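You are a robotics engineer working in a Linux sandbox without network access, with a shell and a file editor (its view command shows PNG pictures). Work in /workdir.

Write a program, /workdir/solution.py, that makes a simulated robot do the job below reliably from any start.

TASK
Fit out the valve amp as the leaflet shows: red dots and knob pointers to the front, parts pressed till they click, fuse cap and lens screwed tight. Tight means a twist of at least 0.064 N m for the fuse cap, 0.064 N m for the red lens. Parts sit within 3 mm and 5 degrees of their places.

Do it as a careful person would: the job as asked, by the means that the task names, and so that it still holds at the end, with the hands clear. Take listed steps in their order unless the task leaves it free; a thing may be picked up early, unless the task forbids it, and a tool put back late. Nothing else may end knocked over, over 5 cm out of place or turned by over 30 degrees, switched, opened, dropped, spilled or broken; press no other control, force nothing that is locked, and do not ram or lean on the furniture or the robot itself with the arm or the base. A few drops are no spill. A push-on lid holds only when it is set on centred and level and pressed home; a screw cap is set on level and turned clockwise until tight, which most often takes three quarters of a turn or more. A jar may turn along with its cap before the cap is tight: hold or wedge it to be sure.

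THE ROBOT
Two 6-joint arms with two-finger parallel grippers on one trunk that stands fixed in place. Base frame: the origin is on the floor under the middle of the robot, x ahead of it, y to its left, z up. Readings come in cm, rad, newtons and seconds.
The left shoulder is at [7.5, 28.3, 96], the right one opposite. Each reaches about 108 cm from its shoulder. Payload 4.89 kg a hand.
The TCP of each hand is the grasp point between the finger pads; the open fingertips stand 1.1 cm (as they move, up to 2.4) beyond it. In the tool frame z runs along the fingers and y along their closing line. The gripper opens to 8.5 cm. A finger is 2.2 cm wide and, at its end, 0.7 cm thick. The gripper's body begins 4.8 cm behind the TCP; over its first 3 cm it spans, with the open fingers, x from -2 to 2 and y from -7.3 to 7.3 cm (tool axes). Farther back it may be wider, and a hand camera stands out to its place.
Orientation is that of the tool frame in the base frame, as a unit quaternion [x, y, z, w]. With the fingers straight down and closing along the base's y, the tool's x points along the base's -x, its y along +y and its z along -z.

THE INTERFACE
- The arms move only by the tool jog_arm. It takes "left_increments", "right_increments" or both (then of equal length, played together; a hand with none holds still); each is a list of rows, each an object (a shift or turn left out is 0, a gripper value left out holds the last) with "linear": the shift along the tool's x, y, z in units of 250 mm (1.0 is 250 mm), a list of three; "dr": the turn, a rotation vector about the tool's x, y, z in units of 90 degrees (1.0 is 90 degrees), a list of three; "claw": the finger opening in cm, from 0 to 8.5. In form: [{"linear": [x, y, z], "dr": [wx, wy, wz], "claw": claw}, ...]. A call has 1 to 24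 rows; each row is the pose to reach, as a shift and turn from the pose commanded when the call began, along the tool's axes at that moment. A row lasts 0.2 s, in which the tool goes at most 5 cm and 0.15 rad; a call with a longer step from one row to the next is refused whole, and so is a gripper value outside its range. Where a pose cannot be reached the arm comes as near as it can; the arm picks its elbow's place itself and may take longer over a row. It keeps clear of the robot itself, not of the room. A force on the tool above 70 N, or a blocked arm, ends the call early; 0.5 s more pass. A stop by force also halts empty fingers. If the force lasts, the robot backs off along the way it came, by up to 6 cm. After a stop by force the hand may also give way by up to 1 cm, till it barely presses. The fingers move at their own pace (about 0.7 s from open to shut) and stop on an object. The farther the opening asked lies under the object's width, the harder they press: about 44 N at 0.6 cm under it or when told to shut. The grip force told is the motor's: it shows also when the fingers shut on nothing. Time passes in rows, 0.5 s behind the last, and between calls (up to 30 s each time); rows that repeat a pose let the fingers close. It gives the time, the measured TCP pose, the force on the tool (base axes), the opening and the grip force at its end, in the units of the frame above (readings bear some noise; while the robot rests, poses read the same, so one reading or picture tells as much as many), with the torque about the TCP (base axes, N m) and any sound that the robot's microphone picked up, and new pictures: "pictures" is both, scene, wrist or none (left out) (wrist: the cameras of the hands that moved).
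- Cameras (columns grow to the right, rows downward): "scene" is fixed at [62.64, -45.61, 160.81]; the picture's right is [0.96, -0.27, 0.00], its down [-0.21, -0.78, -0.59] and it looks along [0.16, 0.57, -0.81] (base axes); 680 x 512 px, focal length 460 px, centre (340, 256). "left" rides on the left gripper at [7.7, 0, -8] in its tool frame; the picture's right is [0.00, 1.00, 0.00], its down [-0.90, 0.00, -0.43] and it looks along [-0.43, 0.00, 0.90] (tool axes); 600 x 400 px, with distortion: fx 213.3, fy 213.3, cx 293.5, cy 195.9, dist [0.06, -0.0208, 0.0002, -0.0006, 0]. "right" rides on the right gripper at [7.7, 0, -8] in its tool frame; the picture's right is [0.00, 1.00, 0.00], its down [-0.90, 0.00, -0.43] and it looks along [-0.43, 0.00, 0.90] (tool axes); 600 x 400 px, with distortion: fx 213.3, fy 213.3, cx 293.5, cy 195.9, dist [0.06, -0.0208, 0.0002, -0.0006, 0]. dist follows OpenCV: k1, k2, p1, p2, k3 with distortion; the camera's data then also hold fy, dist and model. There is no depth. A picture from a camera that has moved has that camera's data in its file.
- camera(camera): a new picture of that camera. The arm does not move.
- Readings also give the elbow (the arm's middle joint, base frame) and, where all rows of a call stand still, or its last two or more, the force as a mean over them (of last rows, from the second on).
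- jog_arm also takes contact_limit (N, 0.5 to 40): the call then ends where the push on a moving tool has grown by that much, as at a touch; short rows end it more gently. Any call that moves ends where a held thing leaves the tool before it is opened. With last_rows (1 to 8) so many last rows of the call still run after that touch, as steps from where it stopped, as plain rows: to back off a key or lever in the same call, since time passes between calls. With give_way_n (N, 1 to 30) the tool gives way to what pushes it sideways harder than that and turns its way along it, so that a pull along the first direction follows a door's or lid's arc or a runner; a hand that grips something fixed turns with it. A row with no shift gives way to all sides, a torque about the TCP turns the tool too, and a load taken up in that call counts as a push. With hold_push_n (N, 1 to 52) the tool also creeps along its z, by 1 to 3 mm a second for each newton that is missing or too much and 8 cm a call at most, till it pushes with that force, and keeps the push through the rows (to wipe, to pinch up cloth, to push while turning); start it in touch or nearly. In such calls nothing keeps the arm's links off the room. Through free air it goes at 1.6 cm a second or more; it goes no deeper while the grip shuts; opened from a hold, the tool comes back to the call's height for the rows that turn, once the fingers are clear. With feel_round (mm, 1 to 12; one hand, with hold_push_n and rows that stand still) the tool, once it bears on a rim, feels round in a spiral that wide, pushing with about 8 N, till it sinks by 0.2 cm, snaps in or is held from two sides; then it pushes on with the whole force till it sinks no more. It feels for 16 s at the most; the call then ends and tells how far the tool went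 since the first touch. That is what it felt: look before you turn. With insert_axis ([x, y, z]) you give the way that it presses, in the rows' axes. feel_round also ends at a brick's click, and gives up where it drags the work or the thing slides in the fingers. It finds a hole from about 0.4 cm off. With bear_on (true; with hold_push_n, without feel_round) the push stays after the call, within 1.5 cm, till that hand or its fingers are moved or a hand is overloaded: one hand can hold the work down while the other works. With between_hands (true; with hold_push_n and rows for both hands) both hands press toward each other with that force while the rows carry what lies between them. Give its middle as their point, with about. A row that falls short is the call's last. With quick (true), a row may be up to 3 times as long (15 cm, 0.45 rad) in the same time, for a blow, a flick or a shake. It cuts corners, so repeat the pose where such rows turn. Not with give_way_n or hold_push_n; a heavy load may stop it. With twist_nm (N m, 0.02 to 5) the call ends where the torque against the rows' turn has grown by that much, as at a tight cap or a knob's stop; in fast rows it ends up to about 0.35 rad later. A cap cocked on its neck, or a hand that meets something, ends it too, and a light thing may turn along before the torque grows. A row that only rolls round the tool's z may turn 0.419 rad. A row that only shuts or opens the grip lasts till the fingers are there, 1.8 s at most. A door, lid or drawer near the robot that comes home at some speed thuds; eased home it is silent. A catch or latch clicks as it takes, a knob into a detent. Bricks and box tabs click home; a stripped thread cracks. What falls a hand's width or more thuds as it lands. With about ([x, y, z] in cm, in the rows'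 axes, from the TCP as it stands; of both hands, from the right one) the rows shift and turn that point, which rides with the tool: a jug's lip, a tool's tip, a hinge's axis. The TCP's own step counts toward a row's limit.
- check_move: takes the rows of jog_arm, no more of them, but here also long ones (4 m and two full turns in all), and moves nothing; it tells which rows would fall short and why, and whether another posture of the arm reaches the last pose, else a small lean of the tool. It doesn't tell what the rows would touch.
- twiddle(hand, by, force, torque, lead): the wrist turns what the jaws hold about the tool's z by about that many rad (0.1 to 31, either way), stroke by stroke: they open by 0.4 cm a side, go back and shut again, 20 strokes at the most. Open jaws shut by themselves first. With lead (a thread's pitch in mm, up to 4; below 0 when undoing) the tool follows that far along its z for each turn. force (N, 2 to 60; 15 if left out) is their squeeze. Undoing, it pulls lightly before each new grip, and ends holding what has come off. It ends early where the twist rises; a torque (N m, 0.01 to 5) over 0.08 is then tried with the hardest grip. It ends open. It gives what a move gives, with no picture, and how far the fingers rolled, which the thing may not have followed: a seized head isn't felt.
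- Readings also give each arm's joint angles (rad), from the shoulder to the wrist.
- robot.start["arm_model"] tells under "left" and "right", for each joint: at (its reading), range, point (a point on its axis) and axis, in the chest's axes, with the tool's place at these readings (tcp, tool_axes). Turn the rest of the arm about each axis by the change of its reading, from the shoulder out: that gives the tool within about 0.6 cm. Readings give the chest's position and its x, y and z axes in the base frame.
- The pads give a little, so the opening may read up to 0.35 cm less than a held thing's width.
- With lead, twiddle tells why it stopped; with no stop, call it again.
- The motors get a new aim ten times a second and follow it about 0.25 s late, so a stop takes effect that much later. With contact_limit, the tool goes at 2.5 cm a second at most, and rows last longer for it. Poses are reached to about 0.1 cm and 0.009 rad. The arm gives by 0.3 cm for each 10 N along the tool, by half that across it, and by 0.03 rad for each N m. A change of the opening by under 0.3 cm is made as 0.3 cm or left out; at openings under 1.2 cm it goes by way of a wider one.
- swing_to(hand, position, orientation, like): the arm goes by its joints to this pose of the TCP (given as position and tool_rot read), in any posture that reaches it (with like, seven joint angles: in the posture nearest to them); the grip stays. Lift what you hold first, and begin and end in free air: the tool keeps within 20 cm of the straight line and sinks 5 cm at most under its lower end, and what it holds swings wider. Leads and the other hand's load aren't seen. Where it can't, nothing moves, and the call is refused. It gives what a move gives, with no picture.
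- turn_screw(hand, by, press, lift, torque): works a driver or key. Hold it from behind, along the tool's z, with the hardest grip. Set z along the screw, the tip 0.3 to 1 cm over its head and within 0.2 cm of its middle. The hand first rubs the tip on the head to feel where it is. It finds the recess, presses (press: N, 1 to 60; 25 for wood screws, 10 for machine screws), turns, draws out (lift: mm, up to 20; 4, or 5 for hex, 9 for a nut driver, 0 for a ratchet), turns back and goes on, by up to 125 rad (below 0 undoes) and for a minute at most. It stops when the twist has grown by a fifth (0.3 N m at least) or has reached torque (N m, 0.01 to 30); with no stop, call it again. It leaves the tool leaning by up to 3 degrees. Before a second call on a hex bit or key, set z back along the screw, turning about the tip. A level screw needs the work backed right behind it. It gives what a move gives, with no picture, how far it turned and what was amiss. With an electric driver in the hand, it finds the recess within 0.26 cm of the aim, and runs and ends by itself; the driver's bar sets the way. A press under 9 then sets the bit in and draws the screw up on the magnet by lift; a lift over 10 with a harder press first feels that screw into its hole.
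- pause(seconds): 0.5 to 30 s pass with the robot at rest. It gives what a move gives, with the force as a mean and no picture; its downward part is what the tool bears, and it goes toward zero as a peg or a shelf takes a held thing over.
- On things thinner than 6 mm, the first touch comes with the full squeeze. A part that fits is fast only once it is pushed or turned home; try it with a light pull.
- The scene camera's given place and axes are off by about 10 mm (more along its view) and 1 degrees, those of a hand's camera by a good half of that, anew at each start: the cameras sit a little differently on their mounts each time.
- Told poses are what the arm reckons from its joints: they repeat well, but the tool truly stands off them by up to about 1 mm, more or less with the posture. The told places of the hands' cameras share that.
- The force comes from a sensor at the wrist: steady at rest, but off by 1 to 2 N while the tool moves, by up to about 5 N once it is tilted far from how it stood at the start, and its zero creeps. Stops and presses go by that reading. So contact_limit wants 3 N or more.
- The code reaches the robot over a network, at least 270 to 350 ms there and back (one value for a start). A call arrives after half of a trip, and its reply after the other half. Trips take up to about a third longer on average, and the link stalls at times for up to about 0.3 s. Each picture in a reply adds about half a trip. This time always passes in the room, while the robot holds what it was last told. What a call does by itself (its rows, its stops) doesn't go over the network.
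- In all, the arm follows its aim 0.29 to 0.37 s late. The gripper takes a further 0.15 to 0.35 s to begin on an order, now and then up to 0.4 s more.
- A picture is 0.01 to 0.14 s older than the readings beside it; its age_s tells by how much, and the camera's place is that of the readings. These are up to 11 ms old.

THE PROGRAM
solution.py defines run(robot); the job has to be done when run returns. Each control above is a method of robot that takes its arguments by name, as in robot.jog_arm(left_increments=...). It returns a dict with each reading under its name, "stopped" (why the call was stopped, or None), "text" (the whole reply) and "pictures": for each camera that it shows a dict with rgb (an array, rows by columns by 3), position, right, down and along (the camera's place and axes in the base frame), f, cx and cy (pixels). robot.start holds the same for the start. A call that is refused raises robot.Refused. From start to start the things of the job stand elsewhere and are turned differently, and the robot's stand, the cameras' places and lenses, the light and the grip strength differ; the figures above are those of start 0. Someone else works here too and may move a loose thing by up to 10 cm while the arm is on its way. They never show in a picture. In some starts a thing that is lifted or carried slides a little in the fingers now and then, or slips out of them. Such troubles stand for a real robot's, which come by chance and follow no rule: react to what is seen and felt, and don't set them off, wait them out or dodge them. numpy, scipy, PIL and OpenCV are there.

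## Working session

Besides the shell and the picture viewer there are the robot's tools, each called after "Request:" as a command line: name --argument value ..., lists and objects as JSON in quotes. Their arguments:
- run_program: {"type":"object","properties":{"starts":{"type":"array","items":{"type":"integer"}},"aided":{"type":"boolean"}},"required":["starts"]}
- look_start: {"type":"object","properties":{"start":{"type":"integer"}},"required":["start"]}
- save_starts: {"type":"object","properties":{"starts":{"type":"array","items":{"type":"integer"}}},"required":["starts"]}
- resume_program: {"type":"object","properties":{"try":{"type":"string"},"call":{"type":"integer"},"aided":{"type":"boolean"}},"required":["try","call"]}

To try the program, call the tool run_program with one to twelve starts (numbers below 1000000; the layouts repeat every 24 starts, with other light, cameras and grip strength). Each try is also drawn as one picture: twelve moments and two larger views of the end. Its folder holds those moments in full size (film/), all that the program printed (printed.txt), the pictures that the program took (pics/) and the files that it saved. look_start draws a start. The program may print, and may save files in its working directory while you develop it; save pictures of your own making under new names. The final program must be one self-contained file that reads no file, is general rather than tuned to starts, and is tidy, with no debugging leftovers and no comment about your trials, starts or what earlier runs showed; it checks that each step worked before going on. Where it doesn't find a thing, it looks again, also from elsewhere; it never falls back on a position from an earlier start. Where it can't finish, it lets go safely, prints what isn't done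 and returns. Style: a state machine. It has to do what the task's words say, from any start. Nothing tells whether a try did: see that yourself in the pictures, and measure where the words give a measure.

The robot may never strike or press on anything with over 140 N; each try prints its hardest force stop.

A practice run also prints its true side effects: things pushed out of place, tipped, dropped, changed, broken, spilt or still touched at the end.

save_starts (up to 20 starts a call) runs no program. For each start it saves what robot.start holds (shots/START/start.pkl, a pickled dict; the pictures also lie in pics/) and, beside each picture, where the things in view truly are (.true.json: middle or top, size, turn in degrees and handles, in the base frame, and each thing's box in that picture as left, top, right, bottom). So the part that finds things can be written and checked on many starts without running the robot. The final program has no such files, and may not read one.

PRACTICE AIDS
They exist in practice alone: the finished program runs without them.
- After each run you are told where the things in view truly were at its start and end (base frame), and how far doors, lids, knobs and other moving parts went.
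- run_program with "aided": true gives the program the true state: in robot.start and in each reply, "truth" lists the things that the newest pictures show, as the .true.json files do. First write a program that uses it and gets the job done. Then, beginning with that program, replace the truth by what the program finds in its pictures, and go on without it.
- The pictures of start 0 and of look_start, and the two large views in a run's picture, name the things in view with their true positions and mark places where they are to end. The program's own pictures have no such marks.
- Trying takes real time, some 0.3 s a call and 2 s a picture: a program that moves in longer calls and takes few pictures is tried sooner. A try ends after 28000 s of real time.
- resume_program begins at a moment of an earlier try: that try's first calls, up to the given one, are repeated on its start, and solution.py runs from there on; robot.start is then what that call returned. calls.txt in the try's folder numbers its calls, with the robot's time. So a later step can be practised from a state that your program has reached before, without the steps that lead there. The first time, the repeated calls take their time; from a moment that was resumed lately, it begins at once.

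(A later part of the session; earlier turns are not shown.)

```bash
cd /workdir; R=$(ls -d runs/*_start0* | tail -1); echo $R; cat $R/printed.txt | cut -c1-400 | sed 's/; the commanded pose is now the measured one//' | head -64; tail -1 $R/calls.txt
```

```text
runs/009_start0
== fuse
shut [73.87, -4.48, 84.56] F [0.7, -0.7, -0.4] M [0.1, 0.1, -0.02] gap 0.4 0.1 
push15 [73.87, -4.48, 84.05] F [-3.4, -2.0, 15.5] M [-0.08, 0.13, -0.01] gap 0.4 0.6 
push25 [73.87, -4.47, 84.04] F [-6.0, -3.3, 25.0] M [-0.13, 0.19, -0.04] gap 0.4 0.3 
push40 [73.87, -4.45, 84.04] F [-10.7, -5.1, 40.6] M [-0.31, 0.2, -0.04] gap 0.44 1.2 
   truth mains fuse [73.8, -12.8, 76.1] -89.0 0
open [73.95, -4.47, 84.01] F [0.6, -0.4, 0.0] M [0.04, 0.08, 0.0] gap 2.0 0.0 
move err right 2.07
   truth mains fuse [73.8, -12.8, 76.1] -89.0 0
== fuse cap
shut [78.53, -16.87, 77.79] F [0.6, -0.7, 0.0] M [0.1, 0.1, -0.01] gap 1.88 43.6 
lift [78.55, -16.89, 79.64] F [0.9, -0.9, -0.5] M [0.12, 0.12, -0.01] gap 1.88 43.9 
touch [73.9, -4.44, 84.89] F [0.7, -0.9, 0.6] M [0.11, 0.07, 0.0] gap 1.88 43.6 ['contact']
push [73.9, -4.44, 84.89] F [-0.3, -1.0, 5.9] M [0.07, 0.12, 0.0] gap 1.88 44.2 
twiddle [74.5, -4.45, 84.19] F [0.5, -0.7, -0.2] M [0.11, 0.08, 0.0] gap 2.88 0.0 ['fingers rolled: 1.501', 'strokes: 2']
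646.2 1.831
twiddle [74.79, -4.9, 84.19] F [0.6, -0.3, 0.0] M [0.04, 0.08, -0.01] gap 2.88 0.1 ['fingers rolled: 7.994', 'strokes: 4']
685.4 0.401
twiddle [74.72, -4.93, 84.1] F [0.2, -0.4, -0.4] M [0.06, 0.03, -0.02] gap 2.88 0.1 ['fingers rolled: 7.994', 'strokes: 4']
716.3 2.117
twiddle [74.72, -4.92, 84.09] F [0.8, -1.1, -0.4] M [0.15, 0.13, -0.01] gap 2.84 0.1 ['fingers rolled: 1.379', 'strokes: 3', 'stopped: the twist at the wrist rose to the torque asked for']
740.4 -0.353
open [74.72, -4.91, 84.09] F [0.9, -0.9, -0.5] M [0.13, 0.14, 0.0] gap 2.84 0.0 
== lens
shut [78.48, -22.3, 77.21] F [1.0, -0.2, -0.3] M [0.03, 0.14, -0.02] gap 1.8 44.5 
lift [78.52, -22.31, 79.15] F [1.2, -0.8, -0.4] M [0.12, 0.19, -0.03] gap 1.8 43.8 
touch [73.95, 0.94, 83.3] F [0.6, -0.5, 0.4] M [0.08, 0.1, 0.01] gap 1.8 43.4 ['contact']
push [73.96, 0.95, 83.3] F [0.1, -0.9, 3.8] M [0.04, 0.13, 0.0] gap 1.8 44.1 
turn [73.95, 0.96, 83.32] F [0.2, 0.1, 5.2] M [0.09, 0.12, -0.01] gap 1.8 43.7 
776.3 1.592
open [73.97, 0.96, 83.32] F [1.0, -0.9, -0.2] M [0.11, 0.15, -0.02] gap 2.8 0.0 
shut [73.98, 0.98, 83.81] F [-0.3, -1.3, 8.7] M [0.05, 0.25, -0.03] gap 0.0 34.2 
turn [73.99, 0.98, 83.83] F [1.3, -0.8, 5.5] M [0.1, 0.09, -0.01] gap 0.0 33.9 
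789.2 1.593
open [74.0, 0.99, 83.85] F [0.9, -0.8, -0.6] M [0.11, 0.12, -0.03] gap 2.8 0.0 
shut [73.97, 1.04, 83.88] F [0.7, -0.6, -0.5] M [0.07, 0.1, 0.0] gap 0.0 35.6 
turn [74.07, 0.97, 83.94] F [0.7, -1.9, 3.7] M [0.09, 0.14, 0.0] gap 0.0 35.5 
801.6 1.595
open [74.05, 0.95, 83.96] F [1.1, -0.7, -0.6] M [0.09, 0.15, -0.02] gap 2.8 0.1 
shut [74.01, 0.99, 83.99] F [1.2, -0.7, -0.4] M [0.08, 0.18, -0.02] gap 0.0 35.6 
turn [74.11, 1.02, 83.02] F [1.9, 0.0, 3.2] M [0.08, 0.16, 0.02] gap 0.0 35.6 
813.9 1.59
open [74.04, 0.96, 82.85] F [1.2, -0.6, -0.4] M [0.1, 0.17, -0.01] gap 2.8 0.1 
shut [74.06, 0.95, 82.99] F [0.3, -2.3, 3.9] M [0.1, 0.14, -0.04] gap 0.0 35.5 
turn [74.07, 0.96, 82.99] F [2.6, 0.7, 3.4] M [0.11, 0.07, 0.02] gap 0.0 35.1 
826.0 1.593
open [74.07, 0.97, 82.99] F [0.8, -0.7, -0.4] M [0.1, 0.11, -0.02] gap 2.8 0.0 
shut [74.08, 0.96, 83.01] F [1.2, -0.4, -0.7] M [0.07, 0.19, -0.01] gap 0.0 35.0 
turn [74.1, 0.98, 82.99] F [-0.1, -1.1, 4.0] M [0.15, 0.14, 0.01] gap 0.0 35.4 
838.4 1.599
open [74.1, 0.97, 82.99] F [0.9, -0.8, -0.8] M [0.12, 0.13, -0.01] gap 2.8 0.0 
shut [74.06, 0.94, 83.01] F [1.0, -0.8, 0.2] M [0.08, 0.17, -0.01] gap 0.0 35.5 
turn [74.11, 0.97, 83.0] F [1.1, 1.3, 3.0] M [0.13, 0.18, 0.01] gap 0.0 35.5 
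850.9 1.59
open [74.13, 0.97, 83.01] F [1.1, -0.6, -0.7] M [0.1, 0.17, -0.01] gap 2.8 0.2 
shut [74.12, 0.97, 83.0] F [1.2, -0.8, 0.2] M [0.09, 0.21, -0.01] gap 0.0 35.6 
turn [74.14, 0.98, 83.0] F [0.4, -0.9, 3.8] M [0.07, 0.15, 0.01] gap 0.0 35.4 
862.4 1.593
open [74.14, 0.97, 83.0] F [1.1, -0.9, -0.7] M [0.12, 0.16, -0.01] gap 2.8 0.1 
shut [74.15, 0.9, 83.0] F [0.6, -0.3, 0.8] M [0.01, 0.13, -0.01] gap 0.0 35.6 
open [74.15, 0.89, 83.0] F [0.7, -0.6, -0.5] M [0.08, 0.1, -0.01] gap 3.0 0.0 
373 882.6 s camera
```

```bash
cd /workdir; ls; ls dev runs
```

```text
dev
pics
runs
shots
solution.py
start0
tools_list.py
v
dev:
ba0.py
cal0.pkl
e1.py
e2.py
e3.py
e4.py
e5.py
e6.py
lib0.py
m1.py
mont.py

runs:
002_start1
004_start0
005_start0
006_start0
007_start0
008_start0
009_start0
```

```bash
cd /workdir; cat dev/lib0.py; cat dev/ba0.py; cat dev/m1.py; cat dev/mont.py; cat tools_list.py
```

```text
import numpy as np, math, pickle, time
from scipy.spatial.transform import Rotation as Rot
import cv2
DOWN=np.array([[-1,0,0],[0,1,0],[0,0,-1.]])
CAMP=np.array([7.7,0,-8.]); CAMA=np.array([-0.43,0,0.9026]); 
def Rz(d): return Rot.from_euler('z',d,degrees=True).as_matrix()
def Ry(d): return Rot.from_euler('y',d,degrees=True).as_matrix()
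def Rx(d): return Rot.from_euler('x',d,degrees=True).as_matrix()
class Bot:
    def __init__(s,robot):
        s.r=robot; s.last=robot.start; s.log=[]; s.n=0
    def pose(s,h):
        return np.array(s.last[h+'_position'],float), Rot.from_quat(s.last[h+'_tool_rot']).as_matrix()
    def take(s,rep):
        for k,v in rep.items():
            pass
        new=dict(s.last); new.update(rep); s.last=new
        return rep
    def rows(s,h,p,R,claw=None,step=4.0,astep=0.13):
        p0,R0=s.pose(h)
        d=R0.T@(np.array(p)-p0); w=Rot.from_matrix(R0.T@R).as_rotvec()
        n=max(1,int(math.ceil(max(np.linalg.norm(d)/step,np.linalg.norm(w)/astep))))
        out=[]
        for i in range(1,n+1):
            row={'linear':(d*i/n/25).tolist(),'dr':(w*i/n/(math.pi/2)).tolist()}
            if claw is not None: row['claw']=claw
            out.append(row)
        return out
    def move(s,h,p,R=None,claw=None,step=4.0,astep=0.13,hold=0,**kw):
        if R is None: R=s.pose(h)[1]
        for _ in range(6):
            rows=s.rows(h,p,R,claw,step,astep)
            rows+= [rows[-1]]*hold
            rep=s.take(s.r.jog_arm(**{h+'_increments':rows[:24]},**kw))
            if rep['stopped']: print('STOP',rep['stopped'][:90]) if 'as was asked' not in rep['stopped'] else 0; break
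            if len(rows)<=24: break
        e=np.linalg.norm(s.pose(h)[0]-p)
        if e>0.3 and not rep['stopped']: print('move err',h,round(e,2))
        return rep
    def grip(s,h,claw,n=1):
        return s.take(s.r.jog_arm(**{h+'_increments':[{'claw':claw}]*n}))
    def pic(s,h,name=None):
        rep=s.r.camera(camera=h)
        p=rep['pictures'][h]
        d=dict(p); d['tcp']=s.pose(h if h!='scene' else 'left'); d['truth']=rep.get('truth'); d['hand']=h
        pickle.dump(d,open(f'{name or "p%03d"%s.n}.pkl','wb')); s.n+=1
        return d
    def camto(s,h,target,R,dist,**kw):
        cam=np.array(target)-R@CAMA/np.linalg.norm(CAMA)*dist
        return s.move(h,cam-R@CAMP,R,**kw)
def ik(h,p,R):
    sg=1 if h=='left' else -1
    P=np.array(p,float)-24.2*R[:,2]-np.array([6,42*sg,96.])
    r=math.hypot(P[0],P[1])
    if r<14: return None
    phi=math.atan2(P[1],P[0])+sg*math.asin(13.4/r)
    u=np.array([math.cos(phi),math.sin(phi),0]); n=np.array([-u[1],u[0],0]); z=np.array([0,0,1.])
    w=np.cross(R[:,2],n); 
    if np.linalg.norm(w)<0.1: return None
    w/=np.linalg.norm(w)
    pitch=math.atan2(-w[2],w@u)
    W=P-10*w; a,b=W@u,W[2]; D=math.hypot(a,b)
    c=(D*D-42.5**2-39.2**2)/(2*42.5*39.2)
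    q4=math.acos(max(-1,min(1,c)))
    q2=math.atan2(a,b)-math.atan2(39.2*math.sin(q4),42.5+39.2*math.cos(q4))
    q6=math.acos(-sg*R[:,2]@n)
    q7=sg*math.atan2(np.cross(-w,R[:,0])@(-R[:,2]),-w@R[:,0])
    return np.array([-sg*phi,q2,0,q4,q2+q4-pitch,q6,q7]),81.7-D
def tipz(g): return 2.4+5.7*(math.sqrt(1-((g/2-.586)/5.7)**2)-.9947)
def say(b,h,rep,tag):
    extra=[l[:200] for l in rep['text'].split('\n') if not l.startswith(('left','right','time','chest','stops so'))]
    extra=[('contact' if 'changed by as much' in l else l) for l in extra]
    print(tag,rep[h+'_position'],'F',rep[h+'_wrist_force'],'M',rep[h+'_moment'],'gap',rep[h+'_finger_gap'],rep[h+'_grip_force'],extra or '')
def jog(b,h,rows,tag,**kw):
    rep=b.take(b.r.jog_arm(**{h+'_increments':rows},**kw)); say(b,h,rep,tag); return rep
def tr(b,h,name,tag=None):
    d=b.pic(h,tag); p=b.pose(h)[0]
    T=[t for t in d['truth'] if name in t['name']]
    if T:
        t=min(T,key=lambda t:np.linalg.norm(np.array(t['centre'])-p)); print('   truth',t['name'],t['centre'],t['yaw'],t['tilt'])
def go(b,h,p,R,zs,claw=None):
    p0,R0=b.pose(h)
    if p0[2]<zs-.3: b.move(h,[p0[0],p0[1],zs],R0,step=2.5,hold=2)
    b.move(h,[p[0],p[1],zs],R,step=3,hold=3,claw=claw)
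    b.move(h,p,R,step=2,hold=3)
    return b.move(h,p,R,hold=1)
def pick(b,h,pt,R,zs,w,opn,d=0,claw=0):
    """pt: where the finger tips end"""
    p=np.array(pt,float)-R[:,2]*tipz(w)
    go(b,h,p+[0,0,4],R,zs,claw=opn)
    b.move(h,p,R,step=.5,hold=3,contact_limit=10)
    jog(b,h,[{'claw':claw}],'shut')
    say(b,h,b.move(h,p+[0,0,2],R,step=.5,hold=2),'lift')
def push(b,h,forces,**kw):
    R=b.pose(h)[1]; ax=(R.T@[0,0,-1.]).tolist()
    if ax[2]<.99: kw['insert_axis']=ax
    for f in forces:
        rep=jog(b,h,[{}]*8,f'push{f}',hold_push_n=f,**kw)
        if rep.get('heard'): break
    return rep
import numpy as np,pickle,glob,cv2
from scipy.spatial.transform import Rotation as Rot
from scipy.optimize import least_squares
np.set_printoptions(precision=3,suppress=True,linewidth=150)
class View:
    def __init__(s,d,corr=np.zeros(6)):
        s.d=d; s.rgb=d['rgb']; s.c0=np.array(d['position'],float)
        M=np.array([d['right'],d['down'],d['along']],float).T; U,_,V=np.linalg.svd(M); s.R0=U@V
        s.f=d['f'];s.cx=d['cx'];s.cy=d['cy'];s.k=np.array(d.get('dist',np.zeros(5)),float); s.set(corr)
    def set(s,corr):
        s.c=s.c0+s.R0@corr[:3]; s.R=s.R0@Rot.from_rotvec(corr[3:6]).as_matrix()
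    def proj(s,P):
        q=(np.asarray(P,float)-s.c)@s.R; x=q[...,0]/q[...,2]; y=q[...,1]/q[...,2]; r2=np.minimum(x*x+y*y,3.2)
        k1,k2,p1,p2,k3=s.k; g=1+k1*r2+k2*r2*r2
        return np.stack([s.cx+s.f*(x*g+2*p1*x*y+p2*(r2+2*x*x)),s.cy+s.f*(y*g+p1*(r2+2*y*y)+2*p2*x*y)],-1)
    def ray(s,uv):
        K=np.array([[s.f,0,s.cx],[0,s.f,s.cy],[0,0,1]])
        n=cv2.undistortPointsIter(np.array(uv,float).reshape(-1,1,2),K,s.k,None,None,(3,30,1e-6)).reshape(-1,2)
        return np.c_[n,np.ones(len(n))]@s.R.T
    def at(s,uv,z):
        r=s.ray(uv); return s.c+r*((z-s.c[2])/r[:,2])[:,None]
    def ortho(s,x0,x1,y0,y1,z,res):
        X,Y=np.meshgrid(np.arange(x1,x0,-res),np.arange(y1,y0,-res),indexing='ij')
        uv=s.proj(np.stack([X,Y,X*0+z],-1)).astype(np.float32)
        return cv2.remap(s.rgb,uv[...,0],uv[...,1],cv2.INTER_CUBIC)
def blobs(v,kind):
    im=v.rgb.astype(np.float32)
    g=im[...,1]
    bg=cv2.morphologyEx(cv2.GaussianBlur(g,(0,0),.7),cv2.MORPH_CLOSE,cv2.getStructuringElement(2,(17,17)))
    d=(bg-g)/(bg+5)
    m=(d>0.35)&(bg>70)
    n,lab,st,cen=cv2.connectedComponentsWithStats(m.astype(np.uint8))
    out=[]
    for i in range(1,n):
        if not 4<=st[i,4]<300: continue
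        mm=lab==i; c=im[mm].mean(0)
        if not(c[0]>1.6*c[1] and c[0]>90): continue
        mm=cv2.dilate(mm.astype(np.uint8),np.ones((3,3)))>0
        w=np.clip(d-.1,0,1)*mm; yy,xx=np.nonzero(mm); w=w[yy,xx]
        out.append([(xx*w).sum()/w.sum(),(yy*w).sum()/w.sum()])
    return np.array(out)
if __name__=='__main__':
    R='runs/005_start0/'
    V={f.split('/')[-1][:-4]:View(pickle.load(open(f,'rb'))) for f in sorted(glob.glob(R+'?a*.pkl')) if f.split('/')[-1][0] in 'LR'}
    b=blobs(V['La0'],0); P=V['La0'].at(b,80); P=P[(P[:,0]>73)&(P[:,0]<86)&(P[:,1]>-7)&(P[:,1]<22)]; P=P[np.lexsort((-P[:,1],P[:,0]>80))]; print(P)
    L=P.copy(); corr={'L':np.zeros(6),'R':np.zeros(6)}
    B={k:blobs(v,0) for k,v in V.items()}
    for it,gate in enumerate((22,8,2.5,1.5)):
        obs=[]
        for k,v in V.items():
            v.set(corr[k[0]]); uv=v.proj(L)
            for j in range(len(L)):
                if len(B[k])==0: continue
                e=np.linalg.norm(B[k]-uv[j],axis=1)
                if e.min()<gate: obs.append((k,j,B[k][e.argmin()]))
        def res(x):
            Lx=x[12:].reshape(-1,3)
            for k,v in V.items(): v.set(x[:6] if k[0]=='L' else x[6:12])
            return np.concatenate([V[k].proj(Lx[j])-uv for k,j,uv in obs])
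        r=least_squares(res,np.r_[corr['L'],corr['R'],L.ravel()],loss='soft_l1',f_scale=.5)
        corr={'L':r.x[:6],'R':r.x[6:12]}; L=r.x[12:].reshape(-1,3)
        print(len(obs),np.sqrt(np.mean(r.fun**2)))
    print(corr,L)
    e=r.fun.reshape(-1,2)
    for k in V: 
        ee=e[[i for i,o in enumerate(obs) if o[0]==k]]; print(k,len(ee),ee.mean(0),ee.std(0))
    pickle.dump((corr,L),open('dev/cal0.pkl','wb'))
import sys; sys.path.insert(0,'dev')
from ba0 import *
corr,L=pickle.load(open('dev/cal0.pkl','rb'))
def load(n,R='runs/005_start0/'):
    d=pickle.load(open(R+n+'.pkl','rb')); return View(d,corr['L' if d['hand']=='left' else 'R'])
def grid(im,x0,x1,y0,y1,res):
    im=np.ascontiguousarray(im[:,:,::-1])
    for x in range(int(np.ceil(x0)),int(x1)+1):
        r=int((x1-x)/res); cv2.line(im,(0,r),(8,r),(0,255,255)); cv2.putText(im,str(x),(10,r+4),0,.35,(0,255,255))
    for y in range(int(np.ceil(y0)),int(y1)+1):
        c=int((y1-y)/res); cv2.line(im,(c,0),(c,8),(0,255,255))
        if y%2==0: cv2.putText(im,str(y),(c-6,20),0,.35,(0,255,255))
    return im
if __name__=='__main__':
    a=(68,92,-10,27,79.72,.04)
    ims=[grid(load(n).ortho(*a),*a[:4],a[5]) for n in ('La0','Ra0','La3','Ra3')]
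    cv2.imwrite('v/a.png',np.vstack([np.hstack(ims[:2]),np.hstack(ims[2:])]))
def vplane(v,o,ax,a0,a1,z0,z1,res):
    A,Z=np.meshgrid(np.arange(a0,a1,res),np.arange(z1,z0,-res))
    P=np.array([o[0],o[1],0.])+A[...,None]*np.array([ax[0],ax[1],0.])+Z[...,None]*np.array([0,0,1.])
    uv=v.proj(P).astype(np.float32); im=cv2.remap(v.rgb,uv[...,0],uv[...,1],cv2.INTER_CUBIC)[:,:,::-1]
    im=np.ascontiguousarray((255*(im/255.)**.75).astype(np.uint8))
    for z in np.arange(np.ceil(z0),z1,.5):
        r=int(round((z1-z)/res)); cv2.line(im,(0,r),(8,r),(0,255,255)); im[r:r+1,::12]=(0,255,255)
        if z%1==0: cv2.putText(im,str(int(z)),(10,r+4),0,.35,(0,255,255))
    for a in np.arange(np.ceil(a0),a1,1):
        c=int(round((a-a0)/res)); cv2.line(im,(c,0),(c,8),(0,255,255)); cv2.putText(im,str(int(a)),(c-4,20),0,.35,(0,255,255))
    return im
def stack(rows):
    rs=[]
    for r in rows:
        H=max(i.shape[0] for i in r); rs.append(np.hstack([np.pad(i,((0,H-i.shape[0]),(0,4),(0,0))) for i in r]))
    W=max(r.shape[1] for r in rs); return np.vstack([np.pad(r,((0,4),(0,W-r.shape[1]),(0,0))) for r in rs])
def side(n,xy,w,z0,z1,res=.02):
    v=load(n) if isinstance(n,str) else n; d=np.array(xy)-v.c[:2]; D=np.linalg.norm(d); d/=D
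    im=vplane(v,xy,[d[1],-d[0]],-w,w,z0,z1,res); cv2.putText(im,'%s D%.1f cz%.1f'%(n if isinstance(n,str) else '',D,v.c[2]),(20,im.shape[0]-6),0,.4,(255,255,0)); return im
import sys,pickle,cv2,numpy as np
# mont.py out cols scale rot files...
out,cols,sc,rot=sys.argv[1],int(sys.argv[2]),float(sys.argv[3]),int(sys.argv[4])
ims=[]
for f in sys.argv[5:]:
    crop=None
    if ':' in f: f,c=f.split(':'); crop=[int(x) for x in c.split(',')]
    im=pickle.load(open(f,'rb'))['rgb'][:,:,::-1] if f.endswith('pkl') else cv2.imread(f)
    if crop: im=im[crop[1]:crop[3],crop[0]:crop[2]]
    if rot: im=im[::-1,::-1]
    im=cv2.resize(np.ascontiguousarray(im),None,fx=sc,fy=sc,interpolation=cv2.INTER_CUBIC)
    cv2.putText(im,f.split('/')[-1][:-4],(4,16),0,.5,(0,255,255),1)
    ims.append(im)
H=max(i.shape[0] for i in ims);W=max(i.shape[1] for i in ims)
ims=[np.pad(i,((0,H-i.shape[0]),(0,W-i.shape[1]),(0,0))) for i in ims]
while len(ims)%cols: ims.append(np.zeros_like(ims[0]))
cv2.imwrite(out,np.vstack([np.hstack(ims[i:i+cols]) for i in range(0,len(ims),cols)]))
import json,glob,sys
for s in range(24):
    seen={}
    for c in ['scene','left','right']:
        for t in json.load(open(f'shots/{s}/pics/000_{c}.true.json'))['things']:
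            seen[(t['name'],tuple(t['centre']))]=t
    print('--',s)
    for k in sorted(seen):
        t=seen[k]; print('  ',t['name'],t['centre'],t['yaw'],t['tilt'],t['foot_top_z'], t['size'] if s==0 else '', {k:v for k,v in t.items() if k not in('name','centre','yaw','tilt','foot_top_z','size','box')} or '')
```

```bash
cd /workdir; python3 tools_list.py | grep -v -E "power valve|rectifier" | awk '{print}' | head -60; cat runs/009_start0/printed.txt | head -60; ls runs/009_start0
```

```text
-- 0
   can capacitor [74.7, 53.2, 75.6] 179.0 90 [73.7, 77.5] [3.2, 3.2, 7.0] 
   can capacitor [80.3, 53.3, 75.6] 176.0 90 [74.0, 77.2] [3.2, 3.2, 7.0] 
   cream knob [78.8, -11.5, 75.3] -40.0 0 [74.5, 76.2] [2.0, 2.0, 1.7] 
   cream knob [84.3, -22.3, 75.3] -105.0 0 [74.5, 76.2] [2.0, 2.0, 1.7] 
   cream knob [84.3, -16.9, 75.3] -130.0 0 [74.5, 76.2] [2.0, 2.0, 1.7] 
   cream knob [84.3, -11.5, 75.3] -60.0 0 [74.5, 76.2] [2.0, 2.0, 1.7] 
   mains fuse [73.0, -12.5, 76.1] -90.0 0 [74.5, 77.7] [0.6, 0.6, 3.2] 
   small valve [73.5, 31.0, 77.5] -60.0 0 [74.8, 80.3] [2.1, 2.1, 5.5] 
   small valve [73.5, 37.0, 77.5] -115.0 0 [74.8, 80.3] [2.1, 2.1, 5.5] 
   small valve [73.5, 43.0, 77.5] -70.0 0 [74.8, 80.3] [2.1, 2.1, 5.5] 
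   valve shield [70.9, -16.1, 77.4] 87.0 0 [74.5, 80.3] [2.9, 2.9, 5.8] 
   valve shield [87.9, -10.7, 75.9] 165.0 90 [74.1, 77.7] [2.9, 2.9, 5.8] 
   valve shield [98.8, -16.1, 75.4] 30.0 90 [74.0, 76.9] [2.9, 2.9, 5.8] 
-- 1
   can capacitor [75.0, 43.5, 77.0] -104.0 90 [75.1, 78.9]  
   can capacitor [77.3, 58.9, 75.6] 161.0 90 [74.0, 77.2]  
   cream knob [78.8, -6.5, 75.3] -40.0 0 [74.5, 76.2]  
   cream knob [84.3, -17.3, 75.3] -105.0 0 [74.5, 76.2]  
   cream knob [84.3, -11.9, 75.3] -130.0 0 [74.5, 76.2]  
   cream knob [84.3, -6.5, 75.3] -60.0 0 [74.5, 76.2]  
   mains fuse [73.0, -7.5, 76.1] -90.0 0 [74.5, 77.7]  
   small valve [69.7, 41.0, 76.4] -73.0 91 [75.1, 77.7]  
   small valve [73.5, 36.0, 77.5] -60.0 0 [74.8, 80.3]  
   small valve [73.5, 48.0, 77.5] -70.0 0 [74.8, 80.3]  
   valve shield [90.0, -8.4, 75.9] -56.0 90 [74.1, 77.8]  
   valve shield [95.9, -7.8, 75.4] 95.0 90 [74.0, 76.9]  
   valve shield [97.7, -16.8, 75.4] 61.0 90 [74.0, 76.9]  
-- 2
   can capacitor [79.2, 52.1, 75.6] 155.0 90 [74.0, 77.2]  
   can capacitor [87.9, 53.5, 75.6] -60.0 90 [74.0, 77.2]  
   cream knob [73.8, -11.5, 75.3] -40.0 0 [74.5, 76.2]  
   cream knob [79.3, -22.3, 75.3] -105.0 0 [74.5, 76.2]  
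   cream knob [79.3, -16.9, 75.3] -130.0 0 [74.5, 76.2]  
   cream knob [79.3, -11.5, 75.3] -60.0 0 [74.5, 76.2]  
   fuse cap [73.5, -16.9, 75.6] -90.0 0 [74.5, 76.8]  
   small valve [68.5, 31.0, 77.5] -60.0 0 [74.8, 80.3]  
   small valve [68.5, 37.0, 77.5] -115.0 0 [74.8, 80.3]  
   small valve [68.5, 43.0, 77.5] -70.0 0 [74.8, 80.3]  
   valve shield [84.2, -19.2, 75.9] 82.0 90 [74.5, 77.4]  
   valve shield [91.5, -14.0, 75.4] -76.0 90 [74.0, 76.9]  
   valve shield [94.0, -25.6, 75.4] 60.0 90 [74.0, 76.9]  
-- 3
   can capacitor [71.8, 47.5, 75.6] -178.0 90 [74.0, 77.2]  
   can capacitor [84.3, 47.8, 75.6] 91.0 90 [74.0, 77.2]  
   cream knob [73.8, -16.5, 75.3] -40.0 0 [74.5, 76.2]  
   cream knob [79.3, -27.3, 75.3] -105.0 0 [74.5, 76.2]  
   cream knob [79.3, -21.9, 75.3] -130.0 0 [74.5, 76.2]  
   cream knob [79.3, -16.5, 75.3] -60.0 0 [74.5, 76.2]  
   mains fuse [68.0, -17.5, 76.1] -90.0 0 [74.5, 77.7]  
   small valve [68.5, 26.0, 77.5] -60.0 0 [74.8, 80.3]  
   small valve [68.5, 32.0, 77.5] -115.0 0 [74.8, 80.3]  
   small valve [68.5, 38.0, 77.5] -70.0 0 [74.8, 80.3]  
   valve shield [67.4, -26.6, 75.9] 143.0 90 [74.5, 77.4]  
   valve shield [84.9, -26.8, 75.9] 177.0 90 [74.5, 77.4]  
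   valve shield [95.2, -34.9, 75.4] 141.0 90 [74.0, 76.9]  
-- 4
   can capacitor [63.7, 51.2, 75.6] -106.0 90 [74.0, 77.2]  
   can capacitor [79.5, 52.8, 75.6] -161.0 90 [74.0, 77.2]  
   cream knob [73.8, -11.5, 75.3] -40.0 0 [74.5, 76.2]  
== fuse
shut [73.87, -4.48, 84.56] F [0.7, -0.7, -0.4] M [0.1, 0.1, -0.02] gap 0.4 0.1 
push15 [73.87, -4.48, 84.05] F [-3.4, -2.0, 15.5] M [-0.08, 0.13, -0.01] gap 0.4 0.6 
push25 [73.87, -4.47, 84.04] F [-6.0, -3.3, 25.0] M [-0.13, 0.19, -0.04] gap 0.4 0.3 
push40 [73.87, -4.45, 84.04] F [-10.7, -5.1, 40.6] M [-0.31, 0.2, -0.04] gap 0.44 1.2 
   truth mains fuse [73.8, -12.8, 76.1] -89.0 0
open [73.95, -4.47, 84.01] F [0.6, -0.4, 0.0] M [0.04, 0.08, 0.0] gap 2.0 0.0 
move err right 2.07
   truth mains fuse [73.8, -12.8, 76.1] -89.0 0
== fuse cap
shut [78.53, -16.87, 77.79] F [0.6, -0.7, 0.0] M [0.1, 0.1, -0.01] gap 1.88 43.6 
lift [78.55, -16.89, 79.64] F [0.9, -0.9, -0.5] M [0.12, 0.12, -0.01] gap 1.88 43.9 
touch [73.9, -4.44, 84.89] F [0.7, -0.9, 0.6] M [0.11, 0.07, 0.0] gap 1.88 43.6 ['contact']
push [73.9, -4.44, 84.89] F [-0.3, -1.0, 5.9] M [0.07, 0.12, 0.0] gap 1.88 44.2 
twiddle [74.5, -4.45, 84.19] F [0.5, -0.7, -0.2] M [0.11, 0.08, 0.0] gap 2.88 0.0 ['fingers rolled: 1.501', 'strokes: 2']
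646.2 1.831
twiddle [74.79, -4.9, 84.19] F [0.6, -0.3, 0.0] M [0.04, 0.08, -0.01] gap 2.88 0.1 ['fingers rolled: 7.994', 'strokes: 4']
685.4 0.401
twiddle [74.72, -4.93, 84.1] F [0.2, -0.4, -0.4] M [0.06, 0.03, -0.02] gap 2.88 0.1 ['fingers rolled: 7.994', 'strokes: 4']
716.3 2.117
twiddle [74.72, -4.92, 84.09] F [0.8, -1.1, -0.4] M [0.15, 0.13, -0.01] gap 2.84 0.1 ['fingers rolled: 1.379', 'strokes: 3', 'stopped: the twist at the wrist rose to the torque asked for']
740.4 -0.353
open [74.72, -4.91, 84.09] F [0.9, -0.9, -0.5] M [0.13, 0.14, 0.0] gap 2.84 0.0 
== lens
shut [78.48, -22.3, 77.21] F [1.0, -0.2, -0.3] M [0.03, 0.14, -0.02] gap 1.8 44.5 
lift [78.52, -22.31, 79.15] F [1.2, -0.8, -0.4] M [0.12, 0.19, -0.03] gap 1.8 43.8 
touch [73.95, 0.94, 83.3] F [0.6, -0.5, 0.4] M [0.08, 0.1, 0.01] gap 1.8 43.4 ['contact']
push [73.96, 0.95, 83.3] F [0.1, -0.9, 3.8] M [0.04, 0.13, 0.0] gap 1.8 44.1 
turn [73.95, 0.96, 83.32] F [0.2, 0.1, 5.2] M [0.09, 0.12, -0.01] gap 1.8 43.7 
776.3 1.592
open [73.97, 0.96, 83.32] F [1.0, -0.9, -0.2] M [0.11, 0.15, -0.02] gap 2.8 0.0 
shut [73.98, 0.98, 83.81] F [-0.3, -1.3, 8.7] M [0.05, 0.25, -0.03] gap 0.0 34.2 
turn [73.99, 0.98, 83.83] F [1.3, -0.8, 5.5] M [0.1, 0.09, -0.01] gap 0.0 33.9 
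789.2 1.593
open [74.0, 0.99, 83.85] F [0.9, -0.8, -0.6] M [0.11, 0.12, -0.03] gap 2.8 0.0 
shut [73.97, 1.04, 83.88] F [0.7, -0.6, -0.5] M [0.07, 0.1, 0.0] gap 0.0 35.6 
turn [74.07, 0.97, 83.94] F [0.7, -1.9, 3.7] M [0.09, 0.14, 0.0] gap 0.0 35.5 
801.6 1.595
open [74.05, 0.95, 83.96] F [1.1, -0.7, -0.6] M [0.09, 0.15, -0.02] gap 2.8 0.1 
shut [74.01, 0.99, 83.99] F [1.2, -0.7, -0.4] M [0.08, 0.18, -0.02] gap 0.0 35.6 
turn [74.11, 1.02, 83.02] F [1.9, 0.0, 3.2] M [0.08, 0.16, 0.02] gap 0.0 35.6 
813.9 1.59
open [74.04, 0.96, 82.85] F [1.2, -0.6, -0.4] M [0.1, 0.17, -0.01] gap 2.8 0.1 
shut [74.06, 0.95, 82.99] F [0.3, -2.3, 3.9] M [0.1, 0.14, -0.04] gap 0.0 35.5 
turn [74.07, 0.96, 82.99] F [2.6, 0.7, 3.4] M [0.11, 0.07, 0.02] gap 0.0 35.1 
826.0 1.593
open [74.07, 0.97, 82.99] F [0.8, -0.7, -0.4] M [0.1, 0.11, -0.02] gap 2.8 0.0 
shut [74.08, 0.96, 83.01] F [1.2, -0.4, -0.7] M [0.07, 0.19, -0.01] gap 0.0 35.0 
turn [74.1, 0.98, 82.99] F [-0.1, -1.1, 4.0] M [0.15, 0.14, 0.01] gap 0.0 35.4 
838.4 1.599
open [74.1, 0.97, 82.99] F [0.9, -0.8, -0.8] M [0.12, 0.13, -0.01] gap 2.8 0.0 
shut [74.06, 0.94, 83.01] F [1.0, -0.8, 0.2] M [0.08, 0.17, -0.01] gap 0.0 35.5 
turn [74.11, 0.97, 83.0] F [1.1, 1.3, 3.0] M [0.13, 0.18, 0.01] gap 0.0 35.5 
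850.9 1.59
open [74.13, 0.97, 83.01] F [1.1, -0.6, -0.7] M [0.1, 0.17, -0.01] gap 2.8 0.2 
shut [74.12, 0.97, 83.0] F [1.2, -0.8, 0.2] M [0.09, 0.21, -0.01] gap 0.0 35.6 
turn [74.14, 0.98, 83.0] F [0.4, -0.9, 3.8] M [0.07, 0.15, 0.01] gap 0.0 35.4 
862.4 1.593
open [74.14, 0.97, 83.0] F [1.1, -0.9, -0.7] M [0.12, 0.16, -0.01] gap 2.8 0.1 
shut [74.15, 0.9, 83.0] F [0.6, -0.3, 0.8] M [0.01, 0.13, -0.01] gap 0.0 35.6 
calls.txt
film
film.png
front.pkl
fus_done.pkl
fus_over.pkl
fuse_done.pkl
len_done.pkl
len_over.pkl
p000.pkl
p003.pkl
p004.pkl
p005.pkl
p006.pkl
p007.pkl
p008.pkl
p011.pkl
p012.pkl
pics
printed.txt
solution.py
```

View /workdir/start0/pics/000_scene.png

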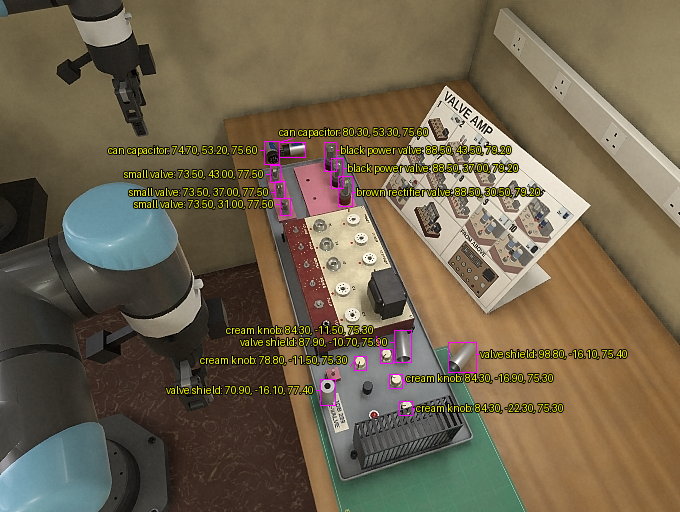

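```bash
cd /workdir; python3 dev/mont.py v/a.png 3 1 1 runs/009_start0/{p000,fuse_done,fus_over,fus_done,len_over,len_done,front}.pkl; head -5 runs/009_start0/calls.txt; wc -l runs/00*/calls.txt; cat dev/e6.py
```

```text
1 2.6 s jog_arm
2 7.1 s jog_arm
3 9.4 s jog_arm
4 10.7 s jog_arm
5 13.8 s jog_arm
   37 runs/004_start0/calls.txt
  159 runs/005_start0/calls.txt
   72 runs/006_start0/calls.txt
  158 runs/007_start0/calls.txt
  272 runs/008_start0/calls.txt
  373 runs/009_start0/calls.txt
 1071 total
def run(robot):
    b=Bot(robot); h='right'
    print('== fuse')
    go(b,h,[73.9,-4.5,84.55],DOWN,88,claw=2)
    jog(b,h,[{'claw':0.4}],'shut')
    push(b,h,(15,25,40)); tr(b,h,'mains')
    jog(b,h,[{'claw':2.0}],'open')
    b.move(h,b.pose(h)[0]+[0,0,7],step=1.5,hold=2); tr(b,h,'mains','fuse_done')
    for name,xy,ty,zt,foot in (('fuse cap',(78.5,-16.9),-4.5,75.3,81.55),('lens',(78.5,-22.3),.9,74.75,80.6)):
        print('==',name)
        pick(b,h,[*xy,zt],DOWN,88,1.8,3.2)
        p=np.array([73.9,ty,zt+2.4-74.5+foot])
        go(b,h,p+[0,0,2],DOWN,88); tr(b,h,name,name[:3]+'_over')
        say(b,h,b.move(h,p+[0,0,-1.5],step=.2,contact_limit=4),'touch'); tr(b,h,name)
        jog(b,h,[{}]*6,'push',hold_push_n=5); tr(b,h,name)
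        if name=='fuse cap':
            for i in range(4):
                rep=b.take(robot.twiddle(hand=h,by=1.5 if i==0 else 8,force=15,torque=.1,lead=1.0)); say(b,h,rep,'twiddle'); print(rep['time'],rep[h+'_joint angles'][6]); tr(b,h,name)
                if i and 'twist' in rep['text']: break
        else:
            for i in range(8):
                rows=[{'dr':[0,0,(k+1)*.1/(math.pi/2)]} for k in range(12)]
                rep=jog(b,h,rows,'turn',twist_nm=.1,hold_push_n=4); print(rep['time'],rep[h+'_joint angles'][6])
                if rep['stopped']:
                    say(b,h,b.take(robot.pause(seconds=1)),'pause'); break
                jog(b,h,[{'claw':2.8}],'open'); p=b.pose(h)[0]; b.move(h,p+[0,0,.3],DOWN,hold=2,astep=.14); b.move(h,p,DOWN,hold=2);jog(b,h,[{'claw':0}],'shut')
        jog(b,h,[{'claw':3.0}],'open')
        b.move(h,b.pose(h)[0]+[0,0,5],step=1.5,hold=2); tr(b,h,name,name[:3]+'_done')
    go(b,h,[68,0,86],Ry(-30)@DOWN,90,claw=8.5); b.pic(h,'front')
```

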